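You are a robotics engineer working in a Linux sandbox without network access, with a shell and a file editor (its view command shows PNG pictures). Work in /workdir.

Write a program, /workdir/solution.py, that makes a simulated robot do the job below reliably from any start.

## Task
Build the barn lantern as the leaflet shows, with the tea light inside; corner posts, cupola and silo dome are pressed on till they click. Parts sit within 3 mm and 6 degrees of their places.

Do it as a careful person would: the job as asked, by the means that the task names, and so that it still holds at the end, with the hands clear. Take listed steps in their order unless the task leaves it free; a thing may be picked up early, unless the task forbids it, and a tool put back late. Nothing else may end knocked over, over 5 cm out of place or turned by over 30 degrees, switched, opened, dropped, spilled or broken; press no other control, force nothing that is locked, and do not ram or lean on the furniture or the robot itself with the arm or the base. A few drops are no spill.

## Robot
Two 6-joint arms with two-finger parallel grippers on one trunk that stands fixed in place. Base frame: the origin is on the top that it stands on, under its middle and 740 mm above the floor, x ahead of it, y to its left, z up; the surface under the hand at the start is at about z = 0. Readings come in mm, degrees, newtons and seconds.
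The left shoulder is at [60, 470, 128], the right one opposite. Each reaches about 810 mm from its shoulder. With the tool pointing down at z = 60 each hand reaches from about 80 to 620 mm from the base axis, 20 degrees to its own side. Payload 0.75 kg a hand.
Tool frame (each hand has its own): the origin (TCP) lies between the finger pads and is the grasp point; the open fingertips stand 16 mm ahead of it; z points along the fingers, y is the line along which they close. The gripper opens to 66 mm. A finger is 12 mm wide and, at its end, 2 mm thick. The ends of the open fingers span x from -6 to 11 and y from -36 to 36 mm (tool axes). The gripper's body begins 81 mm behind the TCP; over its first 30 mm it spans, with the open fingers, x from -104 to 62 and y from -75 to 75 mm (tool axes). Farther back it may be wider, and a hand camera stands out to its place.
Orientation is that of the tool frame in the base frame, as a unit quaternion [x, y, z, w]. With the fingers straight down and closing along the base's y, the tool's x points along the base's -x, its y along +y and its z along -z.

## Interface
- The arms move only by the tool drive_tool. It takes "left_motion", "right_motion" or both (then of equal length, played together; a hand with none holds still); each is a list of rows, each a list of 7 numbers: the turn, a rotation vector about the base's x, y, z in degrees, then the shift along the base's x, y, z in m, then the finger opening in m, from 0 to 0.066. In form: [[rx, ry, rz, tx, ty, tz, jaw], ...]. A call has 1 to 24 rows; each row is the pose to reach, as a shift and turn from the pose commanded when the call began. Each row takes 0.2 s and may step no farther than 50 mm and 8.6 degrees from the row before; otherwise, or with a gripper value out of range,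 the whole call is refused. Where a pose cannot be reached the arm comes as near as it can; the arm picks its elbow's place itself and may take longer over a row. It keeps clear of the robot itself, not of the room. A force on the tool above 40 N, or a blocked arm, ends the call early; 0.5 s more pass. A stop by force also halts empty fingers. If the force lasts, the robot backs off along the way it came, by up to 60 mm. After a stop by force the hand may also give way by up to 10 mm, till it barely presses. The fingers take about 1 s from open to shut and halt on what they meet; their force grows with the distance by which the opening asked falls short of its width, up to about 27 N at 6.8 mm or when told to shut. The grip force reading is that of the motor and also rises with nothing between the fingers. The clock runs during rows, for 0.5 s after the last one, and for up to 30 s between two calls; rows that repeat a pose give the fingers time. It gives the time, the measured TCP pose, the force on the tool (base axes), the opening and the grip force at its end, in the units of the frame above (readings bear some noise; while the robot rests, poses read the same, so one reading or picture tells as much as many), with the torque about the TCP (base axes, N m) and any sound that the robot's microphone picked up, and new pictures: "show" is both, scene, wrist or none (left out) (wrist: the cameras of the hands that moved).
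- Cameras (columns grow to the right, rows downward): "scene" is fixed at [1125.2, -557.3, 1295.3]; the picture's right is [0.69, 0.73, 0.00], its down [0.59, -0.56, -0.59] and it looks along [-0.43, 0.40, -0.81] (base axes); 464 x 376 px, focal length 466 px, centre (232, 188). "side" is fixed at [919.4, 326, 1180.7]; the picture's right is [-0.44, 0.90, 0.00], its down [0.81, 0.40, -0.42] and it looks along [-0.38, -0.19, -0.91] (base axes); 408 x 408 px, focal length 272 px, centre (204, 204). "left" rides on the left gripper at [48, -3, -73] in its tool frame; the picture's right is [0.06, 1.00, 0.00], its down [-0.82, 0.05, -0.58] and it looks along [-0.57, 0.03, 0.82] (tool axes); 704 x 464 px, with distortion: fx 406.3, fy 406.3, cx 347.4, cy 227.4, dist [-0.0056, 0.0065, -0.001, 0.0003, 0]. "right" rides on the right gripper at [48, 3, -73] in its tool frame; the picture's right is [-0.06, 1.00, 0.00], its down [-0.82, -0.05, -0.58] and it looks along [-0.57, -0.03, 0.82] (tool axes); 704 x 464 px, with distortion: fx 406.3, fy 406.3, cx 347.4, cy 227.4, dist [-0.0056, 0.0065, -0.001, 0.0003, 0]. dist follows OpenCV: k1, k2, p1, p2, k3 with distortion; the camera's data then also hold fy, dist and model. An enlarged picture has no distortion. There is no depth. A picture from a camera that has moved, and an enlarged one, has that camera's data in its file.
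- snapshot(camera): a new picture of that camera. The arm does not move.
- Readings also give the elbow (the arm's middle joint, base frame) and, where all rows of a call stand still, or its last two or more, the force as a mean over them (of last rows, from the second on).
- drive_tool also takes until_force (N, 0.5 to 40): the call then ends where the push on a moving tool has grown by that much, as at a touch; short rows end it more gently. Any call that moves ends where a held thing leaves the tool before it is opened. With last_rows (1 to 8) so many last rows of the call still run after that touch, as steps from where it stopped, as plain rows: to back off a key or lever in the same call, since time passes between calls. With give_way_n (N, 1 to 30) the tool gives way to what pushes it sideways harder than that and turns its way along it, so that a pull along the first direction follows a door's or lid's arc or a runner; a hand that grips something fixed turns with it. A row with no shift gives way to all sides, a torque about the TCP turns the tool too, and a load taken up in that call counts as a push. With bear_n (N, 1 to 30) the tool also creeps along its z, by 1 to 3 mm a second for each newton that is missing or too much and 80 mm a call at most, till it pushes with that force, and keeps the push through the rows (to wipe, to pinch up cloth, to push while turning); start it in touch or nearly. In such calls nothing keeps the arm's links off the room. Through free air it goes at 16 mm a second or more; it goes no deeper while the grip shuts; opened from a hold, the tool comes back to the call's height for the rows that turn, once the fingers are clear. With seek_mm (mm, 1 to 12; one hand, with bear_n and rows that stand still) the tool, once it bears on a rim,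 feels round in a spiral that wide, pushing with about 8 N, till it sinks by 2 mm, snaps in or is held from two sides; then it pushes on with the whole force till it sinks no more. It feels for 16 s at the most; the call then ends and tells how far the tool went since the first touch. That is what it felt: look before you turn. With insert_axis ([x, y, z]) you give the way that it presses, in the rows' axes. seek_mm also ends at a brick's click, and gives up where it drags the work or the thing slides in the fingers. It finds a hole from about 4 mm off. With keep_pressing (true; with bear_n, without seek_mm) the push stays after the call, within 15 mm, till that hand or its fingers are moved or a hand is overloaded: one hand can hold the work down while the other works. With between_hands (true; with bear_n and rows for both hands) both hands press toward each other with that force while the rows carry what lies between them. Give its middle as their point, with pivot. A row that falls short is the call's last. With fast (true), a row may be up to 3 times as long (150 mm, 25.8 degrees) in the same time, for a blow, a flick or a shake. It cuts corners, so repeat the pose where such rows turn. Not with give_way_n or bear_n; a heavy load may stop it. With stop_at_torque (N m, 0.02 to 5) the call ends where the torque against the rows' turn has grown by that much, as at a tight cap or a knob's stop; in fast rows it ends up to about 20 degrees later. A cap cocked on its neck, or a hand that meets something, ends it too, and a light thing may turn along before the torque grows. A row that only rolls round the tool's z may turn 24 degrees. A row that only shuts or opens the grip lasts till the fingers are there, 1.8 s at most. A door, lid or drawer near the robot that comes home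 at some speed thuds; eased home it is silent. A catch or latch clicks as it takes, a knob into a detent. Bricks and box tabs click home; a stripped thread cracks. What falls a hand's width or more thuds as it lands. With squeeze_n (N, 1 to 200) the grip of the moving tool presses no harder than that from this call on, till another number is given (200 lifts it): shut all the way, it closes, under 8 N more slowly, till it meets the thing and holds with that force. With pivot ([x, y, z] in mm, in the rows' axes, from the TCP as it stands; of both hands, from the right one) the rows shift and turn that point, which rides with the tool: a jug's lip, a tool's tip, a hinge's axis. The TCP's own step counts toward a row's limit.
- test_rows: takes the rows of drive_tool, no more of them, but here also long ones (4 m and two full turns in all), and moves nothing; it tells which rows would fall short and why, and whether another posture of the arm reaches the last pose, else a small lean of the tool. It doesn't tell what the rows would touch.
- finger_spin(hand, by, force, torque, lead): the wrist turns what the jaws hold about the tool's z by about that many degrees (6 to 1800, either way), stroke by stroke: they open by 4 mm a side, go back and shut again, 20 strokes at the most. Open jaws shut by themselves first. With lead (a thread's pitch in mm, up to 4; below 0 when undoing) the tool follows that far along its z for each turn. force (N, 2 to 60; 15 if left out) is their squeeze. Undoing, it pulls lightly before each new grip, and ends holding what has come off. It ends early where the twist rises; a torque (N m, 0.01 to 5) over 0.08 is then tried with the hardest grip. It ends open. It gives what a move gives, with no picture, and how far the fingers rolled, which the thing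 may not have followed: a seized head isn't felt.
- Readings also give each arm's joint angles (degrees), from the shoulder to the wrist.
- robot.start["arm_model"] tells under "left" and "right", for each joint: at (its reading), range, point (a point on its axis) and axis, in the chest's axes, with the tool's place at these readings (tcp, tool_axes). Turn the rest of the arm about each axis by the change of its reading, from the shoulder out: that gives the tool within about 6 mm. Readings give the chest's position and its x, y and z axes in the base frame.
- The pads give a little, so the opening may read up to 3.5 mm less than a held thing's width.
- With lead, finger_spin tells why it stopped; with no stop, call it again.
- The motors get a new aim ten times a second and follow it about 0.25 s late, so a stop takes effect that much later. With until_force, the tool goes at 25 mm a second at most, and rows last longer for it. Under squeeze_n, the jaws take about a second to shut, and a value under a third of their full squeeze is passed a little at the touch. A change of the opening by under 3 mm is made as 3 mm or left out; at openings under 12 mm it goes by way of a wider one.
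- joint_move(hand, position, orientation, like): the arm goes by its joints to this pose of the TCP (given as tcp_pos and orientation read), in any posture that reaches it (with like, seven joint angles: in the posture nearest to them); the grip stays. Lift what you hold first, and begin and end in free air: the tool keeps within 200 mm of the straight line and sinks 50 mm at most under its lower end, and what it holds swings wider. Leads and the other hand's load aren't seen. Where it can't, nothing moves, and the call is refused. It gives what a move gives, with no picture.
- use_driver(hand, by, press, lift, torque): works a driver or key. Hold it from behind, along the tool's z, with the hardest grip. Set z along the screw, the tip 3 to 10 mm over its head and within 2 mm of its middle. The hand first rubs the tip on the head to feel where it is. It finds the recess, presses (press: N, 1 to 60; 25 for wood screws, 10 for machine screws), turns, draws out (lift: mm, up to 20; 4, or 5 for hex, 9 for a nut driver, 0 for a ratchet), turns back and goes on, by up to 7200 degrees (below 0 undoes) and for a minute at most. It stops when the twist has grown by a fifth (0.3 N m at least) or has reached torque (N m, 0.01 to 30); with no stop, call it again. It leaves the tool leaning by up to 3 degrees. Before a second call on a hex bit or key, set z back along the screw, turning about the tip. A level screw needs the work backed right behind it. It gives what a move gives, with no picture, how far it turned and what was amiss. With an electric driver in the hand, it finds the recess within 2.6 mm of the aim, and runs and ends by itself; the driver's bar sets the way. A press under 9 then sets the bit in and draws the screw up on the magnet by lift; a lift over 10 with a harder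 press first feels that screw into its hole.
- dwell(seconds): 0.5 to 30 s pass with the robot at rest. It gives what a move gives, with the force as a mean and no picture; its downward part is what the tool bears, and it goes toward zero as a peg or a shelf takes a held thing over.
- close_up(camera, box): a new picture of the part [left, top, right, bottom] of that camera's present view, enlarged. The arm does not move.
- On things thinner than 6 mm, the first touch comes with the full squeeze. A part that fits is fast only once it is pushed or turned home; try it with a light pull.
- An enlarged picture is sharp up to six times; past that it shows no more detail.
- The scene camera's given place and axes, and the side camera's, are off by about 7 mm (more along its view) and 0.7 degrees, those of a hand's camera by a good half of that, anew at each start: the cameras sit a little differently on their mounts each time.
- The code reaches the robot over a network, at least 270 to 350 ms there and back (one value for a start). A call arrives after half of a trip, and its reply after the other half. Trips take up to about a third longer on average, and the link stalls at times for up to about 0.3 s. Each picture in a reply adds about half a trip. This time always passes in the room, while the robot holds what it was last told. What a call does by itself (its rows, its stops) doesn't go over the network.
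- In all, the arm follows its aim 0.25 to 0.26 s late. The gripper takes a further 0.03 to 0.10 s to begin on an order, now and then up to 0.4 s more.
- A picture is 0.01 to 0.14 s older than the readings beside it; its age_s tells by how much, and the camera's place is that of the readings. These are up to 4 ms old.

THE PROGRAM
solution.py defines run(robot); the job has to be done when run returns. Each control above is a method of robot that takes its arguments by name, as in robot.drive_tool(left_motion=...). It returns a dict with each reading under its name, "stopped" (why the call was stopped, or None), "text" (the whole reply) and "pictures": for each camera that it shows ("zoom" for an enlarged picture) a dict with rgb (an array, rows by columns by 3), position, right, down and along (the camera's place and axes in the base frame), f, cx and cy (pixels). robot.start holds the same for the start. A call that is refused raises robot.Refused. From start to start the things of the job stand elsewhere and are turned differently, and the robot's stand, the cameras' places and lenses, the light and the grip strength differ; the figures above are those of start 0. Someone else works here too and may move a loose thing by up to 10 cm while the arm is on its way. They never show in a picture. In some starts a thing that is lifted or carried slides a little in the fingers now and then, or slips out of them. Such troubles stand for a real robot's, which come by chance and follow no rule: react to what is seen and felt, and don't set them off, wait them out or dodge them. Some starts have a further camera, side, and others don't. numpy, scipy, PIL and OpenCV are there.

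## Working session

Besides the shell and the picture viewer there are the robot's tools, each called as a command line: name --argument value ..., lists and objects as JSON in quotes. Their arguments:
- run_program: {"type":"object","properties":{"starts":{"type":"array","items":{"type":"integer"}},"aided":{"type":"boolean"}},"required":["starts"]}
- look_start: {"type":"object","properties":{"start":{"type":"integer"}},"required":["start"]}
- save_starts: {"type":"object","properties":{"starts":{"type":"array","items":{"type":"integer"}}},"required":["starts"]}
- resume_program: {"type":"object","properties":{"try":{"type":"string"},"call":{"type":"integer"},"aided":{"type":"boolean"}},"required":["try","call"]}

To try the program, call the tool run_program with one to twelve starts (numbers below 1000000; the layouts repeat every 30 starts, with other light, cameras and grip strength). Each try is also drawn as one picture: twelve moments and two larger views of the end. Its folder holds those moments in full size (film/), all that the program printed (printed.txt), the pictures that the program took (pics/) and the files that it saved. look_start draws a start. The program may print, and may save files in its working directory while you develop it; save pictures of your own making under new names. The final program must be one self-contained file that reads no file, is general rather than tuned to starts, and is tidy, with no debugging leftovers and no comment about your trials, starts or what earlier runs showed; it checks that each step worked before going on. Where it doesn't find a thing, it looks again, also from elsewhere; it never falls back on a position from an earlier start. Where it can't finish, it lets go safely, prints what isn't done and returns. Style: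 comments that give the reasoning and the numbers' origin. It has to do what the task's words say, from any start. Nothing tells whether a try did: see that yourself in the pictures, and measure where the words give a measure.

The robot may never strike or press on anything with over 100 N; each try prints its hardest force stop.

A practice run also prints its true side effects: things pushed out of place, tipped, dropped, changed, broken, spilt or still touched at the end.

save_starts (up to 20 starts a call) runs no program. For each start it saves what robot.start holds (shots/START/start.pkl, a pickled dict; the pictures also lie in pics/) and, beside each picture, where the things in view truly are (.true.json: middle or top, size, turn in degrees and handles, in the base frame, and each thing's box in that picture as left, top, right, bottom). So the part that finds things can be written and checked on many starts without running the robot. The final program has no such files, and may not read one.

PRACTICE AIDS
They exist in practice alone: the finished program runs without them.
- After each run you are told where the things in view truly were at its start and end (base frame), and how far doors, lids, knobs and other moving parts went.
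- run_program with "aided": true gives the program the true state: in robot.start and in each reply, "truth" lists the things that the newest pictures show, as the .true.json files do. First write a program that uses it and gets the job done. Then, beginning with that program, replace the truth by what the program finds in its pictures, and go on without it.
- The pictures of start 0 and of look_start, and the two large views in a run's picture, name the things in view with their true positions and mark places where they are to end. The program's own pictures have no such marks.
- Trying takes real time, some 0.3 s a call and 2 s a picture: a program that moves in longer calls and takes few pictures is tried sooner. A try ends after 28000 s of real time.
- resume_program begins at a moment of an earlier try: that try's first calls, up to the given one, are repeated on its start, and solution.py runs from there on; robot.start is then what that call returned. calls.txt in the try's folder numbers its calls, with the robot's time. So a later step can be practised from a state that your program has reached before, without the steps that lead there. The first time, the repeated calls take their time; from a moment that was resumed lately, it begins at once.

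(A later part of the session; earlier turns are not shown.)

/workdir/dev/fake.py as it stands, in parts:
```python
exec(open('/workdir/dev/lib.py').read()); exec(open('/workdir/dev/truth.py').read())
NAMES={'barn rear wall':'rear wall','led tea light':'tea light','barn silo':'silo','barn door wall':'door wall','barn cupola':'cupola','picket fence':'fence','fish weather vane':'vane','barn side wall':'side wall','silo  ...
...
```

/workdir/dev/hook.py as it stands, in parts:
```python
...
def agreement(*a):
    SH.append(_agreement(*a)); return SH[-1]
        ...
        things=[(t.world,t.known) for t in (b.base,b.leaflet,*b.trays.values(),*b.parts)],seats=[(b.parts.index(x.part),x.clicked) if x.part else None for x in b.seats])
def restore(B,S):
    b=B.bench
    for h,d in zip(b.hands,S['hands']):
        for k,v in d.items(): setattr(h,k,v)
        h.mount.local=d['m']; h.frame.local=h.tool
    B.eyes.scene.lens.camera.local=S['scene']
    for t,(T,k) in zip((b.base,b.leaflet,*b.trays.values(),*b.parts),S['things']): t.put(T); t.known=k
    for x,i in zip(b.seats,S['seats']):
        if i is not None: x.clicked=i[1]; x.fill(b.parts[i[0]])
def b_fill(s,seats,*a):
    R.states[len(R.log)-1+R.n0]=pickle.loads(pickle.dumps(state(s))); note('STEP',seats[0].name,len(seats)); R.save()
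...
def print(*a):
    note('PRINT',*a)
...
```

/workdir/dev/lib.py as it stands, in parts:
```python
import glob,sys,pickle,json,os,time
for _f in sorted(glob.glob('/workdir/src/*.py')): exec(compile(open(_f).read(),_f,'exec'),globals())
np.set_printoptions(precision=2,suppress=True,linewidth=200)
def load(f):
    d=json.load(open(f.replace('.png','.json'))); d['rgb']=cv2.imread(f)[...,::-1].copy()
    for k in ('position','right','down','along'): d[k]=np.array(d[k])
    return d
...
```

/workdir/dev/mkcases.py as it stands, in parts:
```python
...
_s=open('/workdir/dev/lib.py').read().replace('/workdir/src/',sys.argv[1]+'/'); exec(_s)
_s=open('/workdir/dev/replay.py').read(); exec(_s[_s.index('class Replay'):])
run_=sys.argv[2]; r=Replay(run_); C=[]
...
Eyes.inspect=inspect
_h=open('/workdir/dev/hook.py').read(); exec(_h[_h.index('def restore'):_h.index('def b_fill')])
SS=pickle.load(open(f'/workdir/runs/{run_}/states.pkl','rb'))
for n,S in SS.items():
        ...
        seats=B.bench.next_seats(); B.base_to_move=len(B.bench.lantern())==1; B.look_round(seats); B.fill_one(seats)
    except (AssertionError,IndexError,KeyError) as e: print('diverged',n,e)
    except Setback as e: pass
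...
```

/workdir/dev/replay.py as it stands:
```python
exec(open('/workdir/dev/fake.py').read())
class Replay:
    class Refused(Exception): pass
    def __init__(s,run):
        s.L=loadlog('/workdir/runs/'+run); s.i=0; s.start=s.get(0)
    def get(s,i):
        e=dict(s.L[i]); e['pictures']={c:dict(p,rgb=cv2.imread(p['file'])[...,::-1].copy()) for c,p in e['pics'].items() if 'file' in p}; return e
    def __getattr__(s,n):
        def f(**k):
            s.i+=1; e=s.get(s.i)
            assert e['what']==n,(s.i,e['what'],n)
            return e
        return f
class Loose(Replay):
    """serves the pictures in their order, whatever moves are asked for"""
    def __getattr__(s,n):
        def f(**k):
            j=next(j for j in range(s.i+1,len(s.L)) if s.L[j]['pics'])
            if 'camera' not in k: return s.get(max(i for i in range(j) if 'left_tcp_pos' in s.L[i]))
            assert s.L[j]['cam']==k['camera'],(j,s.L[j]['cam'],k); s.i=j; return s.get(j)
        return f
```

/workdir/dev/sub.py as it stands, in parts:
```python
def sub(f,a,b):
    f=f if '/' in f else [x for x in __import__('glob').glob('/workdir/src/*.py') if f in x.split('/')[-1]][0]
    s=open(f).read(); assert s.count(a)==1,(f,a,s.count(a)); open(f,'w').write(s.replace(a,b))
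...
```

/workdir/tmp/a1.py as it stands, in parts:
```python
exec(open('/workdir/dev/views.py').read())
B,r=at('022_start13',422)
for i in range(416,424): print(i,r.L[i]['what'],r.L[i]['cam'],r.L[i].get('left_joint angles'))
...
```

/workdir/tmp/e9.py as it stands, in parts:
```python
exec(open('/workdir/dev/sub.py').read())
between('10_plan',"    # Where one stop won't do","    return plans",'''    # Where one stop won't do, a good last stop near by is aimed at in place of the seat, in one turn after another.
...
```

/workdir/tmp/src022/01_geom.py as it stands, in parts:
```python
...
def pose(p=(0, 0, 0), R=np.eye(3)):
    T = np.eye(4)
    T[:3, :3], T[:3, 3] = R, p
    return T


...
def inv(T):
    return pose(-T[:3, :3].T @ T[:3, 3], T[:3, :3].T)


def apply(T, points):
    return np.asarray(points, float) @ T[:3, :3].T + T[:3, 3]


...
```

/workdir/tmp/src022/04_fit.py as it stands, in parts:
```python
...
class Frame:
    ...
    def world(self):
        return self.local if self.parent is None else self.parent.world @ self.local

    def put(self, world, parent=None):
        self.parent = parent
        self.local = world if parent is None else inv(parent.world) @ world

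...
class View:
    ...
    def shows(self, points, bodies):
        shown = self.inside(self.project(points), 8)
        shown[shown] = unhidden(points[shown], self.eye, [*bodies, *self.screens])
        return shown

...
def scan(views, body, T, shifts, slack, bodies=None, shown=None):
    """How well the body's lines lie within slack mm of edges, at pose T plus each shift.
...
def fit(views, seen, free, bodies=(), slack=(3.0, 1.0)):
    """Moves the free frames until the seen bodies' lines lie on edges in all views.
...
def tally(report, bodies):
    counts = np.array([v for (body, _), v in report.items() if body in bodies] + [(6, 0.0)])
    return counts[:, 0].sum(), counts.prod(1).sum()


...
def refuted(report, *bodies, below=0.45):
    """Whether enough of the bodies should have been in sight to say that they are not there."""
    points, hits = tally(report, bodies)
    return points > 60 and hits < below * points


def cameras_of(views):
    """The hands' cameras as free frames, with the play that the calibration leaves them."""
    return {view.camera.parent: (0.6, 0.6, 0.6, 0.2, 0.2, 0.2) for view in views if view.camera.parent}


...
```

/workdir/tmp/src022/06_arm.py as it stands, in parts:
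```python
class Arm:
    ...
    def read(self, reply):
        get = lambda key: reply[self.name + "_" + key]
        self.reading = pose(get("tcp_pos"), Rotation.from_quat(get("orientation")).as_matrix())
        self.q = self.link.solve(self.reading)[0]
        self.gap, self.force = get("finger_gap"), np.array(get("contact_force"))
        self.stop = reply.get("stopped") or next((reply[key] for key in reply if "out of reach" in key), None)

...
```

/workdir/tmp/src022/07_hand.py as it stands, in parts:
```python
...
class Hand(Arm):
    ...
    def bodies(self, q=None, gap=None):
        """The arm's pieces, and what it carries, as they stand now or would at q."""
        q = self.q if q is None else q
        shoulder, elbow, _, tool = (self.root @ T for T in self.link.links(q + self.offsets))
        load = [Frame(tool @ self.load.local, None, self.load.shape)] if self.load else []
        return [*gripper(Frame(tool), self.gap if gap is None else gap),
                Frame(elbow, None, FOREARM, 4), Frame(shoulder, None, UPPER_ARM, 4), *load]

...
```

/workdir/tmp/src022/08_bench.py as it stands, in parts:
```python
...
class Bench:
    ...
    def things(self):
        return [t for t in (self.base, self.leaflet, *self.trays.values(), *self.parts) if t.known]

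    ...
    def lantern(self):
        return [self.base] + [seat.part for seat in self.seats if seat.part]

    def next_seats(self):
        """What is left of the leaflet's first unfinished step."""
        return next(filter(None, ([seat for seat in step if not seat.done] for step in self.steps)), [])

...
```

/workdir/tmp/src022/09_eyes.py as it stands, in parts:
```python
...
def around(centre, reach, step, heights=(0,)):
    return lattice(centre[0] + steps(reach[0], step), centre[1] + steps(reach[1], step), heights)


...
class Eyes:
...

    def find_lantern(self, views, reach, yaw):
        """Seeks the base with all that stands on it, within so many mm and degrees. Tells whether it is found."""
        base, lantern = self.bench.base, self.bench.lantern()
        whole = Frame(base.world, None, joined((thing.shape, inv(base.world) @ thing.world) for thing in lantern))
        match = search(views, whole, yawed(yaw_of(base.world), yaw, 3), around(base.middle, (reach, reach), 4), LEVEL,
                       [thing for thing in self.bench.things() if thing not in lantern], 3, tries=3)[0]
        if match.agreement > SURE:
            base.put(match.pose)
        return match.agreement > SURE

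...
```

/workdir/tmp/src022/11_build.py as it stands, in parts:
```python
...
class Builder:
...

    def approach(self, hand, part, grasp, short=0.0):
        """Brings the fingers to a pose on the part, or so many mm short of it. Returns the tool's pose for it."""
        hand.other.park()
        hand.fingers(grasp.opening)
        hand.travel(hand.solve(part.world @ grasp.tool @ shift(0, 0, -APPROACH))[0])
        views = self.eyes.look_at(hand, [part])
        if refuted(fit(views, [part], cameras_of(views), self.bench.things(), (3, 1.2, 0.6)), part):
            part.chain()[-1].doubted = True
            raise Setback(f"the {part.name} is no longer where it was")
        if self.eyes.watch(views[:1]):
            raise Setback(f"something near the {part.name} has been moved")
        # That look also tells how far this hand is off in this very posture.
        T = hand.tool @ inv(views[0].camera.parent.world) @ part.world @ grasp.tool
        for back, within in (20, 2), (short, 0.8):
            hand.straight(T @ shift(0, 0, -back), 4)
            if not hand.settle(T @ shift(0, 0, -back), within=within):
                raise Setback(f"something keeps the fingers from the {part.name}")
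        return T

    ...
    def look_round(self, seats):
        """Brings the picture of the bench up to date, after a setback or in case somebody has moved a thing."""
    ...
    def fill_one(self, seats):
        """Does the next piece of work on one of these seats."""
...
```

```bash
cd /workdir && cat > dev/aimtest.py <<'E'
import sys
_s=open('/workdir/dev/lib.py').read().replace('/workdir/src/',sys.argv[1]+'/'); exec(_s)
_s=open('/workdir/dev/replay.py').read(); exec(_s[_s.index('class Replay'):])
run_=sys.argv[2]; r=Replay(run_)
_l=Eyes.look_at
def look_at(s,hand,bodies):
    views=_l(s,hand,bodies)
    if sys._getframe(1).f_code.co_name=='approach':
        part=bodies[0]; frame=views[0].camera.parent; told=frame.local; things=s.bench.things(); out=[]
        shifts=around((0,0),(7,7),0.5)@views[0].camera.world[:3,:3].T
        best=shifts[scan(views,part,part.world,shifts,0.6,[t for t in things if t is not part]).argmax()]
        for off in np.zeros(3),best:
            frame.local=pose(-off)@told
            rep=fit(views,[part],cameras_of(views),things,(3,1.2,0.6))
            out.append('%.2f %s'%(agreement(rep,part),(apply(inv(frame.local),part.middle)-apply(inv(told),part.middle)).round(1)))
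        print(run_,r.i,part.name,int(tally(rep,[part])[0]),*out,sep=' | ',flush=True)
        frame.local=told
        if part.name!='base': raise KeyboardInterrupt
    return views
Eyes.look_at=look_at
_h=open('/workdir/dev/hook.py').read(); exec(_h[_h.index('def restore'):_h.index('def b_fill')])
SS=pickle.load(open(f'/workdir/runs/{run_}/states.pkl','rb'))
for n,S in SS.items():
    B=Builder(r); restore(B,S); r.i=n
    try:
        seats=B.bench.next_seats(); B.base_to_move=len(B.bench.lantern())==1; B.look_round(seats); B.fill_one(seats)
    except (AssertionError,IndexError,KeyError) as e: print('diverged',n,e)
    except (Setback,KeyboardInterrupt) as e: pass
E
export OMP_NUM_THREADS=1; (for s in 13 4 16; do python3 dev/aimtest.py /workdir/tmp/src022 022_start$s; done > tmp/o1.txt 2>&1 &  for s in 6 14 19; do python3 dev/aimtest.py /workdir/tmp/src022 022_start$s; done > tmp/o2.txt 2>&1; wait); cat tmp/o1.txt tmp/o2.txt | sed 's/022_start//; s/  */ /g'
```

```text
13 | 104 | base | 508 | 0.99 [1.1 1.4 0.8] | 0.99 [1.1 1.5 0.7]
13 | 137 | tea light | 310 | 0.94 [0.7 0.7 0.1] | 0.95 [0.6 0.7 0.3]
diverged 182 (187, 'snapshot', 'drive_tool')
13 | 306 | post | 688 | 0.91 [-0.3 -0.2 -0. ] | 0.91 [-0.3 -0.2 -0. ]
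13 | 363 | post | 604 | 0.95 [1.4 1.4 0.1] | 0.95 [1.4 1.4 0.3]
13 | 422 | post | 414 | 0.29 [-0.2 -0.4 -0.1] | 0.94 [-0.1 -2.4 -0.3]
diverged 423 (429, 'drive_tool', 'close_up')
diverged 457 (463, 'drive_tool', 'close_up')
diverged 490 (496, 'drive_tool', 'close_up')
13 | 583 | post | 502 | 0.91 [0.1 0.2 0.1] | 0.91 [0.1 0.2 0.1]
diverged 600 (603, 'drive_tool', 'close_up')
13 | 684 | side wall | 290 | 0.91 [0.1 0.3 0.2] | 0.90 [0.2 0.3 0.3]
13 | 759 | door wall | 300 | 0.94 [-0.2 -0.6 -0.1] | 0.94 [-0.2 -0.6 -0.2]
13 | 829 | rear wall | 279 | 0.96 [-0.2 -0.4 0.1] | 0.96 [-0.2 -0.4 0.1]
13 | 900 | roof | 698 | 0.84 [ 0.2 0.1 -0.3] | 0.84 [ 0.2 0.1 -0.3]
13 | 961 | cupola | 803 | 0.94 [-0.2 -0.3 -0.1] | 0.94 [-0.2 -0.3 -0.1]
13 | 1074 | cupola | 297 | 0.91 [0.6 0.7 0.1] | 0.93 [0.6 0.7 0.2]
13 | 1106 | vane | 393 | 0.88 [ 0.3 -0.6 0. ] | 0.88 [ 0.4 -0.6 0.3]
13 | 1223 | silo | 978 | 0.95 [ 0.5 -0.2 -0.2] | 0.95 [ 0.5 -0.1 -0.2]
diverged 1278 (1283, 'drive_tool', 'close_up')
13 | 1363 | dome | 286 | 0.96 [ 0.2 -0.6 -0.4] | 0.97 [ 0.2 -0.6 -0.3]
13 | 1394 | fence | 223 | 0.96 [ 0.1 0.1 -0. ] | 0.96 [ 0.1 0.1 -0. ]
4 | 124 | base | 498 | 0.99 [ 0.3 -0.3 0.1] | 0.99 [ 0.3 -0.3 0.2]
4 | 155 | tea light | 374 | 0.95 [ 0.1 -0.5 -0.1] | 0.95 [ 0.1 -0.5 -0.1]
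4 | 215 | post | 462 | 0.95 [0.5 0.1 0. ] | 0.95 [0.5 0.1 0.1]
4 | 272 | post | 453 | 0.93 [-0. 0. 0.] | 0.93 [-0. 0. 0.]
4 | 329 | post | 338 | 0.91 [-0.2 -0.1 -0.2] | 0.93 [-0.2 -0.1 -0.3]
4 | 383 | post | 389 | 0.91 [ 0.4 -0.3 -0.1] | 0.92 [ 0.4 -0.3 0. ]
diverged 400 (403, 'drive_tool', 'close_up')
4 | 501 | post | 484 | 0.84 [ 0.2 -0.2 -0.1] | 0.84 [ 0.2 -0.2 -0.1]
4 | 531 | side wall | 343 | 0.93 [0. 0.1 0. ] | 0.93 [0. 0.1 0. ]
diverged 589 (594, 'snapshot', 'drive_tool')
4 | 707 | rear wall | 315 | 0.97 [0.2 0.1 0.2] | 0.97 [0.2 0.1 0.3]
4 | 785 | door wall | 206 | 0.96 [ 0.1 -0. 0. ] | 0.96 [ 0.1 -0. 0.2]
4 | 852 | roof | 692 | 0.86 [-0. -0.4 -0. ] | 0.86 [-0. -0.4 -0. ]
4 | 914 | cupola | 729 | 0.89 [0.1 0. 0.2] | 0.90 [0.1 0. 0.3]
4 | 973 | vane | 436 | 0.83 [-0.1 0.5 0.1] | 0.83 [-0.1 0.5 0.1]
4 | 1106 | silo | 850 | 0.96 [ 0. -0.2 -0.2] | 0.96 [ 0. -0.2 -0.2]
4 | 1167 | dome | 300 | 0.91 [ 0.5 -0.1 -0.1] | 0.91 [ 0.5 -0.1 0. ]
4 | 1224 | dome | 259 | 0.97 [ 0.5 -0. -0.2] | 0.97 [ 0.5 -0. -0.1]
4 | 1260 | fence | 219 | 0.97 [-0.1 0.2 -0. ] | 0.97 [-0.1 0.2 -0. ]
16 | 118 | base | 602 | 0.98 [ 0.1 0. -0. ] | 0.98 [ 0.1 0. -0. ]
16 | 165 | base | 702 | 0.99 [0.2 0. 0. ] | 0.99 [0.2 0. 0.1]
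16 | 196 | tea light | 303 | 0.92 [0.7 0.1 0.3] | 0.93 [0.7 0.1 0.4]
16 | 260 | post | 343 | 0.87 [0.5 0.1 0. ] | 0.89 [0.4 0.1 0.1]
16 | 317 | post | 502 | 0.88 [ 0.3 -0. -0.1] | 0.88 [ 0.3 -0. -0.1]
16 | 346 | post | 496 | 0.95 [0. 0.2 0. ] | 0.95 [0. 0.2 0. ]
16 | 405 | post | 358 | 0.86 [ 0.7 -0. -0.1] | 0.86 [ 0.6 -0. 0. ]
16 | 460 | post | 570 | 0.89 [ 0.2 -0.2 -0.1] | 0.89 [ 0.2 -0.2 -0.1]
16 | 489 | post | 426 | 0.93 [ 0.1 0.2 -0. ] | 0.93 [ 0.1 0.2 -0. ]
16 | 543 | side wall | 215 | 0.98 [ 0.1 -0.3 0.2] | 0.97 [ 0.1 -0.3 0.1]
16 | 618 | side wall | 245 | 0.97 [0.3 0.2 0.1] | 0.97 [0.3 0.2 0.1]
16 | 688 | door wall | 140 | 0.96 [0.5 0.4 0.2] | 0.96 [0.5 0.4 0.4]
16 | 753 | rear wall | 217 | 0.94 [-0.1 0.4 0. ] | 0.94 [0. 0.3 0.1]
16 | 827 | roof | 716 | 0.97 [ 0.7 -0. -0.1] | 0.98 [ 0.7 -0. -0.1]
16 | 888 | cupola | 643 | 0.86 [0.2 0.2 0. ] | 0.86 [0.2 0.2 0. ]
diverged 930 (933, 'drive_tool', 'close_up')
16 | 1043 | vane | 271 | 0.94 [-0.2 -0.1 -0.2] | 0.94 [-0.2 -0.1 -0.2]
16 | 1110 | silo | 794 | 0.96 [ 0.6 -0.5 -0.1] | 0.96 [ 0.6 -0.5 0. ]
16 | 1170 | dome | 290 | 0.97 [ 0.5 -0.3 -0.2] | 0.97 [ 0.5 -0.3 -0.1]
16 | 1223 | fence | 273 | 0.97 [-0.1 -0.4 0.1] | 0.97 [-0.1 -0.4 0.1]
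6 | 106 | base | 508 | 0.99 [ 0.3 -0.2 0.1] | 0.99 [ 0.3 -0.3 0.2]
6 | 137 | tea light | 305 | 0.96 [0.3 0.2 0.2] | 0.97 [0.3 0.2 0.3]
6 | 195 | post | 390 | 0.90 [ 0.3 -0.1 0. ] | 0.91 [ 0.3 -0.1 0.1]
6 | 250 | post | 491 | 0.88 [ 0.3 -0. 0. ] | 0.88 [ 0.3 -0. 0.1]
6 | 283 | post | 339 | 0.90 [ 0. -0.1 -0.2] | 0.90 [ 0. -0.1 -0.2]
6 | 342 | post | 430 | 0.93 [ 0.2 -0. -0.1] | 0.93 [ 0.2 -0. -0.1]
6 | 399 | post | 492 | 0.90 [ 0.3 0.2 -0.1] | 0.91 [0.3 0.2 0. ]
6 | 427 | post | 436 | 0.92 [ 0.3 0.5 -0. ] | 0.93 [0.2 0.4 0.1]
diverged 470 (473, 'drive_tool', 'close_up')
6 | 508 | side wall | 199 | 0.96 [-0.4 0.5 0.1] | 0.97 [-0.4 0.4 -0.1]
6 | 580 | side wall | 246 | 0.98 [-0.1 0.5 -0. ] | 0.98 [-0.1 0.4 -0. ]
diverged 635 (638, 'drive_tool', 'close_up')
6 | 725 | door wall | 208 | 0.96 [0.2 0.3 0. ] | 0.96 [0.1 0.3 0. ]
6 | 801 | roof | 730 | 0.95 [0.5 0.3 0. ] | 0.95 [0.4 0.3 0.1]
6 | 860 | cupola | 741 | 0.91 [ 0.5 -0.1 0.1] | 0.91 [ 0.4 -0.1 0.3]
6 | 912 | cupola | 367 | 0.92 [ 0.2 -0. 0.1] | 0.91 [ 0.2 -0. 0.3]
6 | 945 | vane | 493 | 0.88 [ 0.3 -0.9 0.2] | 0.87 [ 0.3 -0.9 0.2]
6 | 1046 | vane | 402 | 0.91 [ 0.2 0. -0.1] | 0.92 [0.9 0.1 0.3]
6 | 1104 | silo | 564 | 0.92 [ 0. -0.2 -0.4] | 0.92 [ 0. -0.2 -0.4]
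diverged 1164 (1168, 'snapshot', 'drive_tool')
6 | 1257 | fence | 212 | 0.91 [-0.1 -0.2 -0.1] | 0.91 [-0.1 -0.2 -0.1]
diverged 98 (101, 'drive_tool', 'close_up')
14 | 206 | post | 304 | 0.85 [-0.2 -0.1 -0.1] | 0.85 [-0.2 -0.1 -0.1]
14 | 260 | post | 459 | 0.96 [ 0.2 0.1 -0.1] | 0.96 [ 0.2 0.1 -0.1]
diverged 305 (308, 'drive_tool', 'close_up')
14 | 379 | post | 442 | 0.92 [-0.1 -0. -0. ] | 0.92 [-0.1 -0. -0. ]
14 | 433 | post | 491 | 0.89 [ 0.2 0.1 -0. ] | 0.89 [ 0.2 0.1 -0. ]
14 | 463 | side wall | 194 | 0.97 [ 0.2 0. -0. ] | 0.97 [0.2 0. 0.2]
diverged 523 (526, 'drive_tool', 'close_up')
diverged 626 (629, 'drive_tool', 'close_up')
14 | 715 | door wall | 233 | 0.95 [-0.2 -0. -0.2] | 0.95 [-0.2 -0. -0.3]
14 | 786 | roof | 748 | 0.92 [ 0.2 -0.3 -0.3] | 0.92 [ 0.2 -0.3 -0.3]
14 | 849 | cupola | 399 | 0.85 [ 0.2 -0.3 0. ] | 0.86 [ 0.1 -0.3 0.1]
14 | 903 | vane | 300 | 0.91 [ 0.4 -0.1 0. ] | 0.92 [ 0.4 -0.1 0.2]
14 | 1020 | silo | 511 | 0.94 [-0.3 0.2 -0.2] | 0.94 [-0.3 0.2 -0.3]
14 | 1082 | dome | 287 | 0.96 [ 0.2 -0. -0.3] | 0.96 [ 0.2 -0. -0.3]
14 | 1139 | dome | 244 | 0.97 [-0.2 0.2 -0.6] | 0.97 [-0.2 0.2 -0.6]
14 | 1168 | fence | 284 | 0.98 [-0.4 0.3 0. ] | 0.98 [-0.4 0.3 -0.1]
diverged 108 (111, 'drive_tool', 'close_up')
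19 | 238 | post | 355 | 0.88 [-0.2 0.6 -0.1] | 0.88 [-0.2 0.5 -0.1]
diverged 277 (280, 'drive_tool', 'close_up')
19 | 362 | post | 467 | 0.90 [ 0.1 0.3 -0.1] | 0.90 [ 0.1 0.3 -0.1]
19 | 417 | post | 406 | 0.92 [ 0.3 -0.4 -0. ] | 0.92 [ 0.3 -0.4 0.1]
19 | 474 | side wall | 251 | 0.96 [ 0. -0.3 0.1] | 0.96 [ 0. -0.3 0.1]
diverged 523 (526, 'drive_tool', 'close_up')
19 | 608 | door wall | 328 | 0.94 [-0.3 0.2 -0.4] | 0.95 [-0.2 0.2 -0.4]
19 | 672 | rear wall | 300 | 0.95 [-0. 0.3 0. ] | 0.95 [-0. 0.3 0. ]
19 | 748 | roof | 686 | 0.96 [-0.3 0.6 -0.2] | 0.95 [-0.3 0.6 -0.2]
19 | 812 | cupola | 760 | 0.96 [0.5 0.2 0.2] | 0.96 [0.4 0.2 0.3]
19 | 921 | cupola | 579 | 0.87 [ 0.2 -0.2 0.1] | 0.86 [ 0.2 -0.2 0.2]
19 | 958 | vane | 313 | 0.88 [ 0.2 -0.4 0.1] | 0.91 [ 0.2 -0.4 0.3]
19 | 1024 | silo | 894 | 0.93 [-0. -0. -0.4] | 0.93 [-0. -0. -0.4]
19 | 1083 | dome | 301 | 0.65 [-0.6 -0.3 0.3] | 0.63 [-0.2 -1.2 0.9]
19 | 1139 | fence | 219 | 0.96 [ 0.4 -0.1 0.1] | 0.96 [ 0.4 -0.1 0.2]
```

```bash
cd /workdir && python3 - <<'E'
exec(open('dev/sub.py').read())
sub('src/11_build.py','''        if refuted(fit(views, [part], cameras_of(views), self.bench.things(), (3, 1.2, 0.6)), part):
''','''        if not self.eyes.take_aim(views, part):
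''')
sub('src/09_eyes.py','''    def find_lantern(self, views, reach, yaw):''','''    def take_aim(self, views, part):
        """Sets the place of a hand's camera right by the part that it shows. Tells whether the part may be there."""
        camera, others = views[0].camera, [thing for thing in self.bench.things() if thing is not part]
        shifts = around((0, 0), (7, 7), 0.5) @ camera.world[:3, :3].T
        off = shifts[scan(views, part, part.world, shifts, 0.6, others).argmax()]
        camera.parent.put(pose(-off) @ camera.parent.world)
        return not refuted(fit(views, [part], cameras_of(views), others, (3, 1.2, 0.6)), part, below=0.5)

    def find_lantern(self, views, reach, yaw):''')
E
./build.sh dev/hook.py; rm -rf runs/01[0-9]_*/pics runs/020_*/pics; du -sh runs
```

```text
2355 solution.py
3.5G	runs
```

run_program --starts '[3,9,11,17,18,30,35,37]' --aided true

```text
start 3: the program ran to its end; ended at 2200 s after 1254 calls; force stops 0; side effects: none; picture: runs/023_start3/film.png
truly, at the start (base frame, mm): barn yard base middle [534.0, 102.0, 7.0], turned -157.0 degrees; led tea light middle [613.0, -121.0, 27.0], turned 135.0 degrees; barn side wall middle [525.0, -128.0, 40.0], turned 99.0 degrees; barn side wall middle [483.0, 282.0, 40.0], turned 96.0 degrees; barn door wall middle [504.0, -260.0, 60.0], turned 99.0 degrees; barn rear wall middle [431.0, 404.0, 60.0], turned 96.0 degrees; barn roof middle [416.0, -165.0, 43.0], turned 99.0 degrees; fish weather vane middle [265.0, 309.0, 15.0], turned -5.0 degrees; barn silo middle [362.0, 414.0, 58.0], turned 71.0 degrees; picket fence middle [409.0, 269.0, 28.0], turned 96.0 degrees; barn corner post middle [618.0, -276.0, 45.0], turned 99.0 degrees; barn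 corner post middle [537.0, 448.0, 45.0], turned 96.0 degrees; barn corner post middle [610.0, -222.0, 45.0], turned 99.0 degrees; barn corner post middle [542.0, 393.0, 45.0], turned 96.0 degrees; barn cupola middle [320.0, 181.0, 14.0], turned -130.0 degrees; silo dome middle [532.0, 271.0, 20.0], turned -116.0 degrees
truly, at the end (base frame, mm): barn yard base middle [378.0, 25.0, 7.0], turned 100.0 degrees; led tea light middle [383.0, -2.0, 24.0], turned -170.0 degrees; barn side wall middle [390.0, -43.0, 47.0], turned 10.0 degrees; barn side wall middle [376.0, 39.0, 47.0], turned 10.0 degrees; barn door wall middle [428.0, 5.0, 67.0], turned -80.0 degrees; barn rear wall middle [337.0, -11.0, 67.0], turned -80.0 degrees; barn roof middle [382.0, -3.0, 107.0], turned -80.0 degrees; fish weather vane middle [382.0, -3.0, 173.0], turned 100.0 degrees; barn silo middle [345.0, 82.0, 55.0], turned 98.0 degrees; picket fence middle [415.0, 94.0, 25.0], turned -80.0 degrees; barn corner post middle [344.0, -52.0, 42.0], turned -170.0 degrees; barn corner post middle [330.0, 31.0, 42.0], turned 100.0 degrees; barn corner post middle [435.0, -36.0, 42.0], turned 100.0 degrees; barn corner post middle [421.0, 47.0, 42.0], turned 10.0 degrees; barn cupola middle [382.0, -3.0, 152.0], turned 169.0 degrees; silo dome middle [345.0, 82.0, 109.0], turned -136.0 degrees
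seats 15 setbacks 0
cpu 239 wall 2925

start 9: the program ran to its end; ended at 2091 s after 1184 calls; force stops 0; side effects: none; picture: runs/023_start9/film.png
truly, at the start (base frame, mm): barn yard base middle [460.0, -55.0, 7.0], turned 172.0 degrees; led tea light middle [542.0, -240.0, 27.0], turned -147.0 degrees; barn side wall middle [468.0, -228.0, 40.0], turned 84.0 degrees; barn side wall middle [551.0, 177.0, 40.0], turned 80.0 degrees; barn door wall middle [414.0, -350.0, 60.0], turned 84.0 degrees; barn rear wall middle [533.0, 309.0, 60.0], turned 80.0 degrees; barn roof middle [321.0, -367.0, 38.0], turned 88.0 degrees; fish weather vane middle [353.0, 318.0, 15.0], turned 164.0 degrees; barn silo middle [417.0, 388.0, 58.0], turned 80.0 degrees; picket fence middle [476.0, 186.0, 28.0], turned 80.0 degrees; barn corner post middle [520.0, -394.0, 45.0], turned 84.0 degrees; barn corner post middle [648.0, 323.0, 45.0], turned 80.0 degrees; barn corner post middle [526.0, -339.0, 45.0], turned 84.0 degrees; barn corner post middle [638.0, 269.0, 45.0], turned 80.0 degrees; barn cupola middle [390.0, 173.0, 22.0], turned 35.0 degrees; silo dome middle [665.0, 135.0, 17.0], turned 150.0 degrees
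truly, at the end (base frame, mm): barn yard base middle [366.0, 8.0, 7.0], turned 77.0 degrees; led tea light middle [361.0, -19.0, 24.0], turned -3.0 degrees; barn side wall middle [351.0, -60.0, 47.0], turned 168.0 degrees; barn side wall middle [369.0, 21.0, 47.0], turned 167.0 degrees; barn door wall middle [405.0, -29.0, 67.0], turned 77.0 degrees; barn rear wall middle [315.0, -9.0, 67.0], turned 77.0 degrees; barn roof middle [360.0, -19.0, 107.0], turned 77.0 degrees; fish weather vane middle [361.0, -19.0, 173.0], turned 77.0 degrees; barn silo middle [358.0, 74.0, 55.0], turned 118.0 degrees; picket fence middle [427.0, 58.0, 25.0], turned 77.0 degrees; barn corner post middle [306.0, -50.0, 42.0], turned -13.0 degrees; barn corner post middle [324.0, 32.0, 42.0], turned -13.0 degrees; barn corner post middle [396.0, -70.0, 42.0], turned -13.0 degrees; barn corner post middle [414.0, 12.0, 42.0], turned -13.0 degrees; barn cupola middle [360.0, -19.0, 152.0], turned 98.0 degrees; silo dome middle [358.0, 74.0, 109.0], turned 31.0 degrees
seats 15 setbacks 0
cpu 223 wall 2813

start 11: the program ran to its end; ended at 2425 s after 1484 calls; force stops 0; side effects: none; picture: runs/023_start11/film.png
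truly, at the start (base frame, mm): barn yard base middle [477.0, 26.0, 7.0], turned -22.0 degrees; led tea light middle [574.0, -134.0, 27.0], turned 23.0 degrees; barn side wall middle [516.0, -184.0, 40.0], turned 80.0 degrees; barn side wall middle [557.0, 207.0, 40.0], turned 84.0 degrees; barn door wall middle [455.0, -303.0, 60.0], turned 80.0 degrees; barn rear wall middle [532.0, 337.0, 60.0], turned 84.0 degrees; barn roof middle [401.0, -185.0, 43.0], turned 80.0 degrees; fish weather vane middle [415.0, 178.0, 23.0], turned 11.0 degrees; barn silo middle [433.0, 340.0, 58.0], turned -112.0 degrees; picket fence middle [482.0, 210.0, 28.0], turned 84.0 degrees; barn corner post middle [558.0, -354.0, 45.0], turned 80.0 degrees; barn corner post middle [645.0, 358.0, 45.0], turned 84.0 degrees; barn corner post middle [567.0, -299.0, 45.0], turned 80.0 degrees; barn corner post middle [639.0, 303.0, 45.0], turned 84.0 degrees; barn cupola middle [354.0, 265.0, 14.0], turned -162.0 degrees; silo dome middle [657.0, 193.0, 20.0], turned 14.0 degrees
truly, at the end (base frame, mm): barn yard base middle [397.0, 24.0, 7.0], turned 83.0 degrees; led tea light middle [394.0, -3.0, 24.0], turned 57.0 degrees; barn side wall middle [388.0, -46.0, 47.0], turned 173.0 degrees; barn side wall middle [399.0, 38.0, 47.0], turned -7.0 degrees; barn door wall middle [439.0, -10.0, 67.0], turned -97.0 degrees; barn rear wall middle [348.0, 1.0, 67.0], turned 83.0 degrees; barn roof middle [393.0, -4.0, 107.0], turned -97.0 degrees; fish weather vane middle [393.0, -3.0, 173.0], turned 83.0 degrees; barn silo middle [382.0, 88.0, 55.0], turned -60.0 degrees; picket fence middle [452.0, 80.0, 25.0], turned 83.0 degrees; barn corner post middle [343.0, -40.0, 42.0], turned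 173.0 degrees; barn corner post middle [353.0, 43.0, 42.0], turned 83.0 degrees; barn corner post middle [434.0, -51.0, 42.0], turned -97.0 degrees; barn corner post middle [444.0, 33.0, 42.0], turned 83.0 degrees; barn cupola middle [393.0, -4.0, 152.0], turned -168.0 degrees; silo dome middle [382.0, 88.0, 109.0], turned -47.0 degrees
seats 15 setbacks 2
cpu 218 wall 3255

start 17: the program ran to its end; ended at 2220 s after 1243 calls; force stops 0; side effects: none; picture: runs/023_start17/film.png
truly, at the start (base frame, mm): barn yard base middle [565.0, -60.0, 7.0], turned 14.0 degrees; led tea light middle [602.0, -361.0, 23.0], turned -133.0 degrees; barn side wall middle [493.0, -245.0, 40.0], turned 83.0 degrees; barn side wall middle [563.0, 174.0, 40.0], turned 81.0 degrees; barn door wall middle [437.0, -366.0, 60.0], turned 83.0 degrees; barn rear wall middle [544.0, 306.0, 60.0], turned 81.0 degrees; barn roof middle [378.0, -251.0, 43.0], turned 83.0 degrees; fish weather vane middle [422.0, 156.0, 23.0], turned 83.0 degrees; barn silo middle [588.0, 264.0, 58.0], turned -39.0 degrees; picket fence middle [489.0, 181.0, 28.0], turned 81.0 degrees; barn corner post middle [542.0, -413.0, 45.0], turned 83.0 degrees; barn corner post middle [658.0, 321.0, 45.0], turned 81.0 degrees; barn corner post middle [549.0, -358.0, 45.0], turned 83.0 degrees; barn corner post middle [649.0, 267.0, 45.0], turned 81.0 degrees; barn cupola middle [376.0, 231.0, 14.0], turned 56.0 degrees; silo dome middle [645.0, 170.0, 20.0], turned 121.0 degrees
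truly, at the end (base frame, mm): barn yard base middle [388.0, -2.0, 7.0], turned 73.0 degrees; led tea light middle [380.0, -28.0, 24.0], turned -53.0 degrees; barn side wall middle [367.0, -69.0, 47.0], turned 163.0 degrees; barn side wall middle [392.0, 11.0, 47.0], turned 164.0 degrees; barn door wall middle [424.0, -42.0, 67.0], turned -107.0 degrees; barn rear wall middle [335.0, -16.0, 67.0], turned -107.0 degrees; barn roof middle [380.0, -29.0, 107.0], turned -107.0 degrees; fish weather vane middle [380.0, -29.0, 173.0], turned 73.0 degrees; barn silo middle [384.0, 63.0, 55.0], turned -69.0 degrees; picket fence middle [452.0, 44.0, 25.0], turned 73.0 degrees; barn corner post middle [324.0, -56.0, 42.0], turned 74.0 degrees; barn corner post middle [348.0, 24.0, 42.0], turned -17.0 degrees; barn corner post middle [412.0, -82.0, 42.0], turned 163.0 degrees; barn corner post middle [436.0, -2.0, 42.0], turned 74.0 degrees; barn cupola middle [380.0, -29.0, 152.0], turned 142.0 degrees; silo dome middle [384.0, 63.0, 109.0], turned 68.0 degrees
seats 15 setbacks 0
cpu 261 wall 3011

start 18: the program ran to its end; ended at 2313 s after 1254 calls; force stops 1, the hardest at 40 N; side effects: none; picture: runs/023_start18/film.png
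truly, at the start (base frame, mm): barn yard base middle [479.0, 117.0, 7.0], turned -71.0 degrees; led tea light middle [608.0, -96.0, 27.0], turned -147.0 degrees; barn side wall middle [500.0, -79.0, 40.0], turned 96.0 degrees; barn side wall middle [475.0, 341.0, 40.0], turned 92.0 degrees; barn door wall middle [474.0, -209.0, 60.0], turned 96.0 degrees; barn rear wall middle [430.0, 466.0, 60.0], turned 92.0 degrees; barn roof middle [390.0, -111.0, 43.0], turned 96.0 degrees; fish weather vane middle [252.0, 458.0, 15.0], turned 155.0 degrees; barn silo middle [509.0, 405.0, 58.0], turned 3.0 degrees; picket fence middle [400.0, 333.0, 28.0], turned 92.0 degrees; barn corner post middle [587.0, -230.0, 45.0], turned 96.0 degrees; barn corner post middle [538.0, 504.0, 45.0], turned 92.0 degrees; barn corner post middle [581.0, -175.0, 45.0], turned 96.0 degrees; barn corner post middle [541.0, 449.0, 45.0], turned 92.0 degrees; barn cupola middle [270.0, 333.0, 14.0], turned -6.0 degrees; silo dome middle [591.0, 286.0, 18.0], turned 123.0 degrees
truly, at the end (base frame, mm): barn yard base middle [358.0, 87.0, 7.0], turned 94.0 degrees; led tea light middle [360.0, 60.0, 24.0], turned -70.0 degrees; barn side wall middle [363.0, 18.0, 47.0], turned 4.0 degrees; barn side wall middle [357.0, 100.0, 47.0], turned -176.0 degrees; barn door wall middle [406.0, 62.0, 67.0], turned 94.0 degrees; barn rear wall middle [314.0, 55.0, 67.0], turned 94.0 degrees; barn roof middle [360.0, 59.0, 107.0], turned -86.0 degrees; fish weather vane middle [360.0, 59.0, 173.0], turned 95.0 degrees; barn silo middle [331.0, 146.0, 55.0], turned -7.0 degrees; picket fence middle [401.0, 152.0, 25.0], turned 94.0 degrees; barn corner post middle [317.0, 14.0, 42.0], turned -176.0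 degrees; barn corner post middle [403.0, 104.0, 42.0], turned -176.0 degrees; barn corner post middle [409.0, 21.0, 42.0], turned -174.0 degrees; barn corner post middle [311.0, 98.0, 42.0], turned 94.0 degrees; barn cupola middle [360.0, 59.0, 152.0], turned -3.0 degrees; silo dome middle [331.0, 146.0, 109.0], turned 91.0 degrees
seats 15 setbacks 1
cpu 309 wall 3106

start 30: the program ran to its end; ended at 2239 s after 1275 calls; force stops 0; side effects: none; picture: runs/023_start30/film.png
truly, at the start (base frame, mm): barn yard base middle [508.0, -4.0, 7.0], turned -146.0 degrees; led tea light middle [560.0, -378.0, 27.0], turned 130.0 degrees; barn side wall middle [524.0, -236.0, 40.0], turned 102.0 degrees; barn side wall middle [556.0, 210.0, 40.0], turned 85.0 degrees; barn door wall middle [511.0, -368.0, 60.0], turned 102.0 degrees; barn rear wall middle [527.0, 340.0, 60.0], turned 85.0 degrees; barn roof middle [408.0, -306.0, 43.0], turned 15.0 degrees; fish weather vane middle [267.0, 270.0, 15.0], turned 72.0 degrees; barn silo middle [482.0, 319.0, 58.0], turned -81.0 degrees; picket fence middle [481.0, 211.0, 28.0], turned 85.0 degrees; barn corner post middle [625.0, -378.0, 45.0], turned 102.0 degrees; barn corner post middle [639.0, 364.0, 45.0], turned 85.0 degrees; barn corner post middle [614.0, -324.0, 45.0], turned 102.0 degrees; barn corner post middle [634.0, 309.0, 45.0], turned 85.0 degrees; barn cupola middle [363.0, 322.0, 14.0], turned 133.0 degrees; silo dome middle [651.0, 208.0, 20.0], turned -89.0 degrees
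truly, at the end (base frame, mm): barn yard base middle [385.0, 27.0, 7.0], turned 79.0 degrees; led tea light middle [379.0, 0.0, 24.0], turned -68.0 degrees; barn side wall middle [371.0, -41.0, 47.0], turned 169.0 degrees; barn side wall middle [387.0, 41.0, 47.0], turned 169.0 degrees; barn door wall middle [425.0, -9.0, 67.0], turned -101.0 degrees; barn rear wall middle [334.0, 9.0, 67.0], turned 79.0 degrees; barn roof middle [378.0, 0.0, 107.0], turned 79.0 degrees; fish weather vane middle [378.0, 1.0, 173.0], turned 78.0 degrees; barn silo middle [376.0, 92.0, 55.0], turned 48.0 degrees; picket fence middle [444.0, 78.0, 25.0], turned 79.0 degrees; barn corner post middle [416.0, -50.0, 42.0], turned 79.0 degrees; barn corner post middle [342.0, 50.0, 42.0], turned -12.0 degrees; barn corner post middle [433.0, 32.0, 42.0], turned -12.0 degrees; barn cupola middle [378.0, 0.0, 152.0], turned 93.0 degrees; silo dome middle [376.0, 92.0, 109.0], turned 109.0 degrees; hand towel middle [351.0, -672.0, -75.0], its own corners [[475.0, -675.0, -186.0], [231.0, -644.0, -179.0], [236.0, -668.0, -186.0], [473.0, -691.0, -179.0]], 8% lying open
seats 15 setbacks 1
cpu 229 wall 2892

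start 35: the program ran to its end; ended at 2320 s after 1232 calls; force stops 0; side effects: none; picture: runs/023_start35/film.png
truly, at the start (base frame, mm): barn yard base middle [454.0, 66.0, 7.0], turned -25.0 degrees; led tea light middle [556.0, -177.0, 27.0], turned 88.0 degrees; barn side wall middle [507.0, -169.0, 40.0], turned 102.0 degrees; barn side wall middle [511.0, 274.0, 40.0], turned 88.0 degrees; barn door wall middle [495.0, -301.0, 60.0], turned 102.0 degrees; barn rear wall middle [474.0, 402.0, 60.0], turned 88.0 degrees; barn roof middle [383.0, -176.0, 43.0], turned 118.0 degrees; fish weather vane middle [317.0, 254.0, 15.0], turned -88.0 degrees; barn silo middle [404.0, 463.0, 58.0], turned 22.0 degrees; picket fence middle [435.0, 271.0, 28.0], turned 88.0 degrees; barn corner post middle [610.0, -310.0, 45.0], turned 102.0 degrees; barn corner post middle [585.0, 432.0, 45.0], turned 88.0 degrees; barn corner post middle [598.0, -256.0, 45.0], turned 102.0 degrees; barn corner post middle [583.0, 377.0, 45.0], turned 88.0 degrees; barn cupola middle [293.0, 363.0, 14.0], turned -34.0 degrees; silo dome middle [623.0, 226.0, 19.0], turned 132.0 degrees
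truly, at the end (base frame, mm): barn yard base middle [372.0, 56.0, 7.0], turned 81.0 degrees; led tea light middle [368.0, 29.0, 24.0], turned 119.0 degrees; barn side wall middle [361.0, -13.0, 47.0], turned 171.0 degrees; barn side wall middle [375.0, 70.0, 47.0], turned -9.0 degrees; barn door wall middle [413.0, 22.0, 67.0], turned -99.0 degrees; barn rear wall middle [322.0, 36.0, 67.0], turned 81.0 degrees; barn roof middle [369.0, 29.0, 107.0], turned 81.0 degrees; fish weather vane middle [369.0, 29.0, 173.0], turned 81.0 degrees; barn silo middle [360.0, 120.0, 55.0], turned -119.0 degrees; picket fence middle [429.0, 110.0, 25.0], turned -100.0 degrees; barn corner post middle [406.0, -20.0, 42.0], turned 81.0 degrees; barn corner post middle [329.0, 77.0, 42.0], turned -99.0 degrees; barn corner post middle [316.0, -6.0, 42.0], turned -9.0 degrees; barn corner post middle [420.0, 63.0, 42.0], turned -99.0 degrees; barn cupola middle [369.0, 29.0, 152.0], turned 100.0 degrees; silo dome middle [360.0, 120.0, 109.0], turned -15.0 degrees
seats 15 setbacks 2
cpu 217 wall 3034

start 37: the program ran to its end; ended at 2288 s after 1291 calls; force stops 0; side effects: none; picture: runs/023_start37/film.png
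truly, at the start (base frame, mm): barn yard base middle [500.0, 10.0, 7.0], turned -177.0 degrees; led tea light middle [612.0, -351.0, 27.0], turned 87.0 degrees; barn side wall middle [571.0, -207.0, 40.0], turned 105.0 degrees; barn side wall middle [516.0, 237.0, 40.0], turned 94.0 degrees; barn door wall middle [564.0, -340.0, 60.0], turned 105.0 degrees; barn rear wall middle [466.0, 360.0, 60.0], turned 94.0 degrees; barn roof middle [466.0, -255.0, 43.0], turned 105.0 degrees; fish weather vane middle [269.0, 316.0, 15.0], turned -12.0 degrees; barn silo middle [384.0, 320.0, 58.0], turned -5.0 degrees; picket fence middle [441.0, 226.0, 28.0], turned 94.0 degrees; barn corner post middle [679.0, -344.0, 45.0], turned 105.0 degrees; barn corner post middle [573.0, 402.0, 45.0], turned 94.0 degrees; barn corner post middle [665.0, -291.0, 45.0], turned 105.0 degrees; barn corner post middle [577.0, 347.0, 45.0], turned 94.0 degrees; barn cupola middle [345.0, 254.0, 22.0], turned -16.0 degrees; silo dome middle [628.0, 180.0, 18.0], turned 170.0 degrees
truly, at the end (base frame, mm): barn yard base middle [423.0, -18.0, 7.0], turned 94.0 degrees; led tea light middle [425.0, -46.0, 24.0], turned -15.0 degrees; barn side wall middle [427.0, -88.0, 47.0], turned 4.0 degrees; barn side wall middle [422.0, -5.0, 47.0], turned 4.0 degrees; barn door wall middle [470.0, -44.0, 67.0], turned -86.0 degrees; barn rear wall middle [379.0, -50.0, 67.0], turned 94.0 degrees; barn roof middle [425.0, -47.0, 107.0], turned -86.0 degrees; fish weather vane middle [425.0, -46.0, 173.0], turned 93.0 degrees; barn silo middle [397.0, 42.0, 55.0], turned -122.0 degrees; picket fence middle [467.0, 46.0, 25.0], turned 93.0 degrees; barn corner post middle [473.0, -85.0, 42.0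], turned 94.0 degrees; barn corner post middle [468.0, -1.0, 42.0], turned 3.0 degrees; barn corner post middle [381.0, -91.0, 42.0], turned -86.0 degrees; barn corner post middle [376.0, -7.0, 42.0], turned -86.0 degrees; barn cupola middle [425.0, -47.0, 152.0], turned 103.0 degrees; silo dome middle [397.0, 42.0, 109.0], turned 144.0 degrees
seats 15 setbacks 1
cpu 220 wall 2935
```

```bash
cd /workdir; mkdir -p tmp/src023 && cp src/* tmp/src023/; for r in runs/023_*; do echo == $r; grep -E "PRINT|TRAY|STOP|SEEK|EXC|FAILED|thud" $r/notes.txt | cut -c1-200; done; ls runs/023_start18 | grep -v ^ov_; cat runs/023_start18/printed.txt | head
```

```text
== runs/023_start11
 249  504.1 PRINT Setback: the tea light doesn't go into its seat.
 353  645.7 PRINT Setback: the tea light doesn't go into its seat.
== runs/023_start17
== runs/023_start18
 113  290.6   gauge dome FAILED ag 0.58 v4 t6 chg [-0.  0. -0.  0.  0.  0.] err [  2.4  -4.5 -11.5] tilt 178/17
 113  290.6 SEEK dome
 131  331.8   gauge dome FAILED ag 0.61 v4 t6 chg [0. 0. 0. 0. 0. 0.] err [  3.1  -6.1 -10.4] tilt 173/17
 878 1667.8 STOP stopped in row 1 (left hand): the force on the tool passed its limit at 40 N (the readings are from after the stop); the commanded pose is now the measured one
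 878 1667.8 PRINT Setback: the left arm has stopped: stopped in row 1 (left hand): the force on the tool passed its limit at 40 N (the readings are from after the stop); the commanded pose is now the 
== runs/023_start3
== runs/023_start30
 174  423.7 PRINT Setback: the tea light is no longer where it was.
 178  432.8 SEEK tea light
== runs/023_start35
 883 1639.8   gauge vane FAILED ag 0.56 v6 t6 chg [ 0.  0.  0. -0.  0.  0.] err [ 0.2 -2.2 -4.8] tilt 0/10 seat [-0.3  0.1 30.1  0.   0.1 -0.2] base [0. 0. 0.]
 883 1639.8 PRINT Setback: the vane is not to be seen in the fingers.
 909 1716.3   gauge vane FAILED ag 0.46 v6 t7 chg [-0.  0.  0. -0.  0.  0.] err [ 0.2 -2.1 -5.2] tilt 0/11 seat [ 1.4  0.4 25.7  0.  -0.  -0.1] base [0. 0. 0.]
 909 1716.3 PRINT Setback: the vane is not to be seen in the fingers.
== runs/023_start37
1134 1994.8   gauge dome FAILED ag 0.54 v4 t7 chg [-0. -0.  0.  0.  0.  0.] err [-6.2  5.4 -9.9] tilt 172/17
1134 1994.8 PRINT Setback: the dome is no longer where it was.
1138 2005.8 SEEK dome
1155 2041.9   gauge dome FAILED ag 0.53 v4 t7 chg [-0.  0. -0.  0.  0.  0.] err [ -6.2   5.  -11.2] tilt 171/17
== runs/023_start9
calls.txt
film
film.png
log.pkl
notes.txt
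pics
printed.txt
solution.py
states.pkl
seats 15 setbacks 1
cpu 309 wall 3106
```

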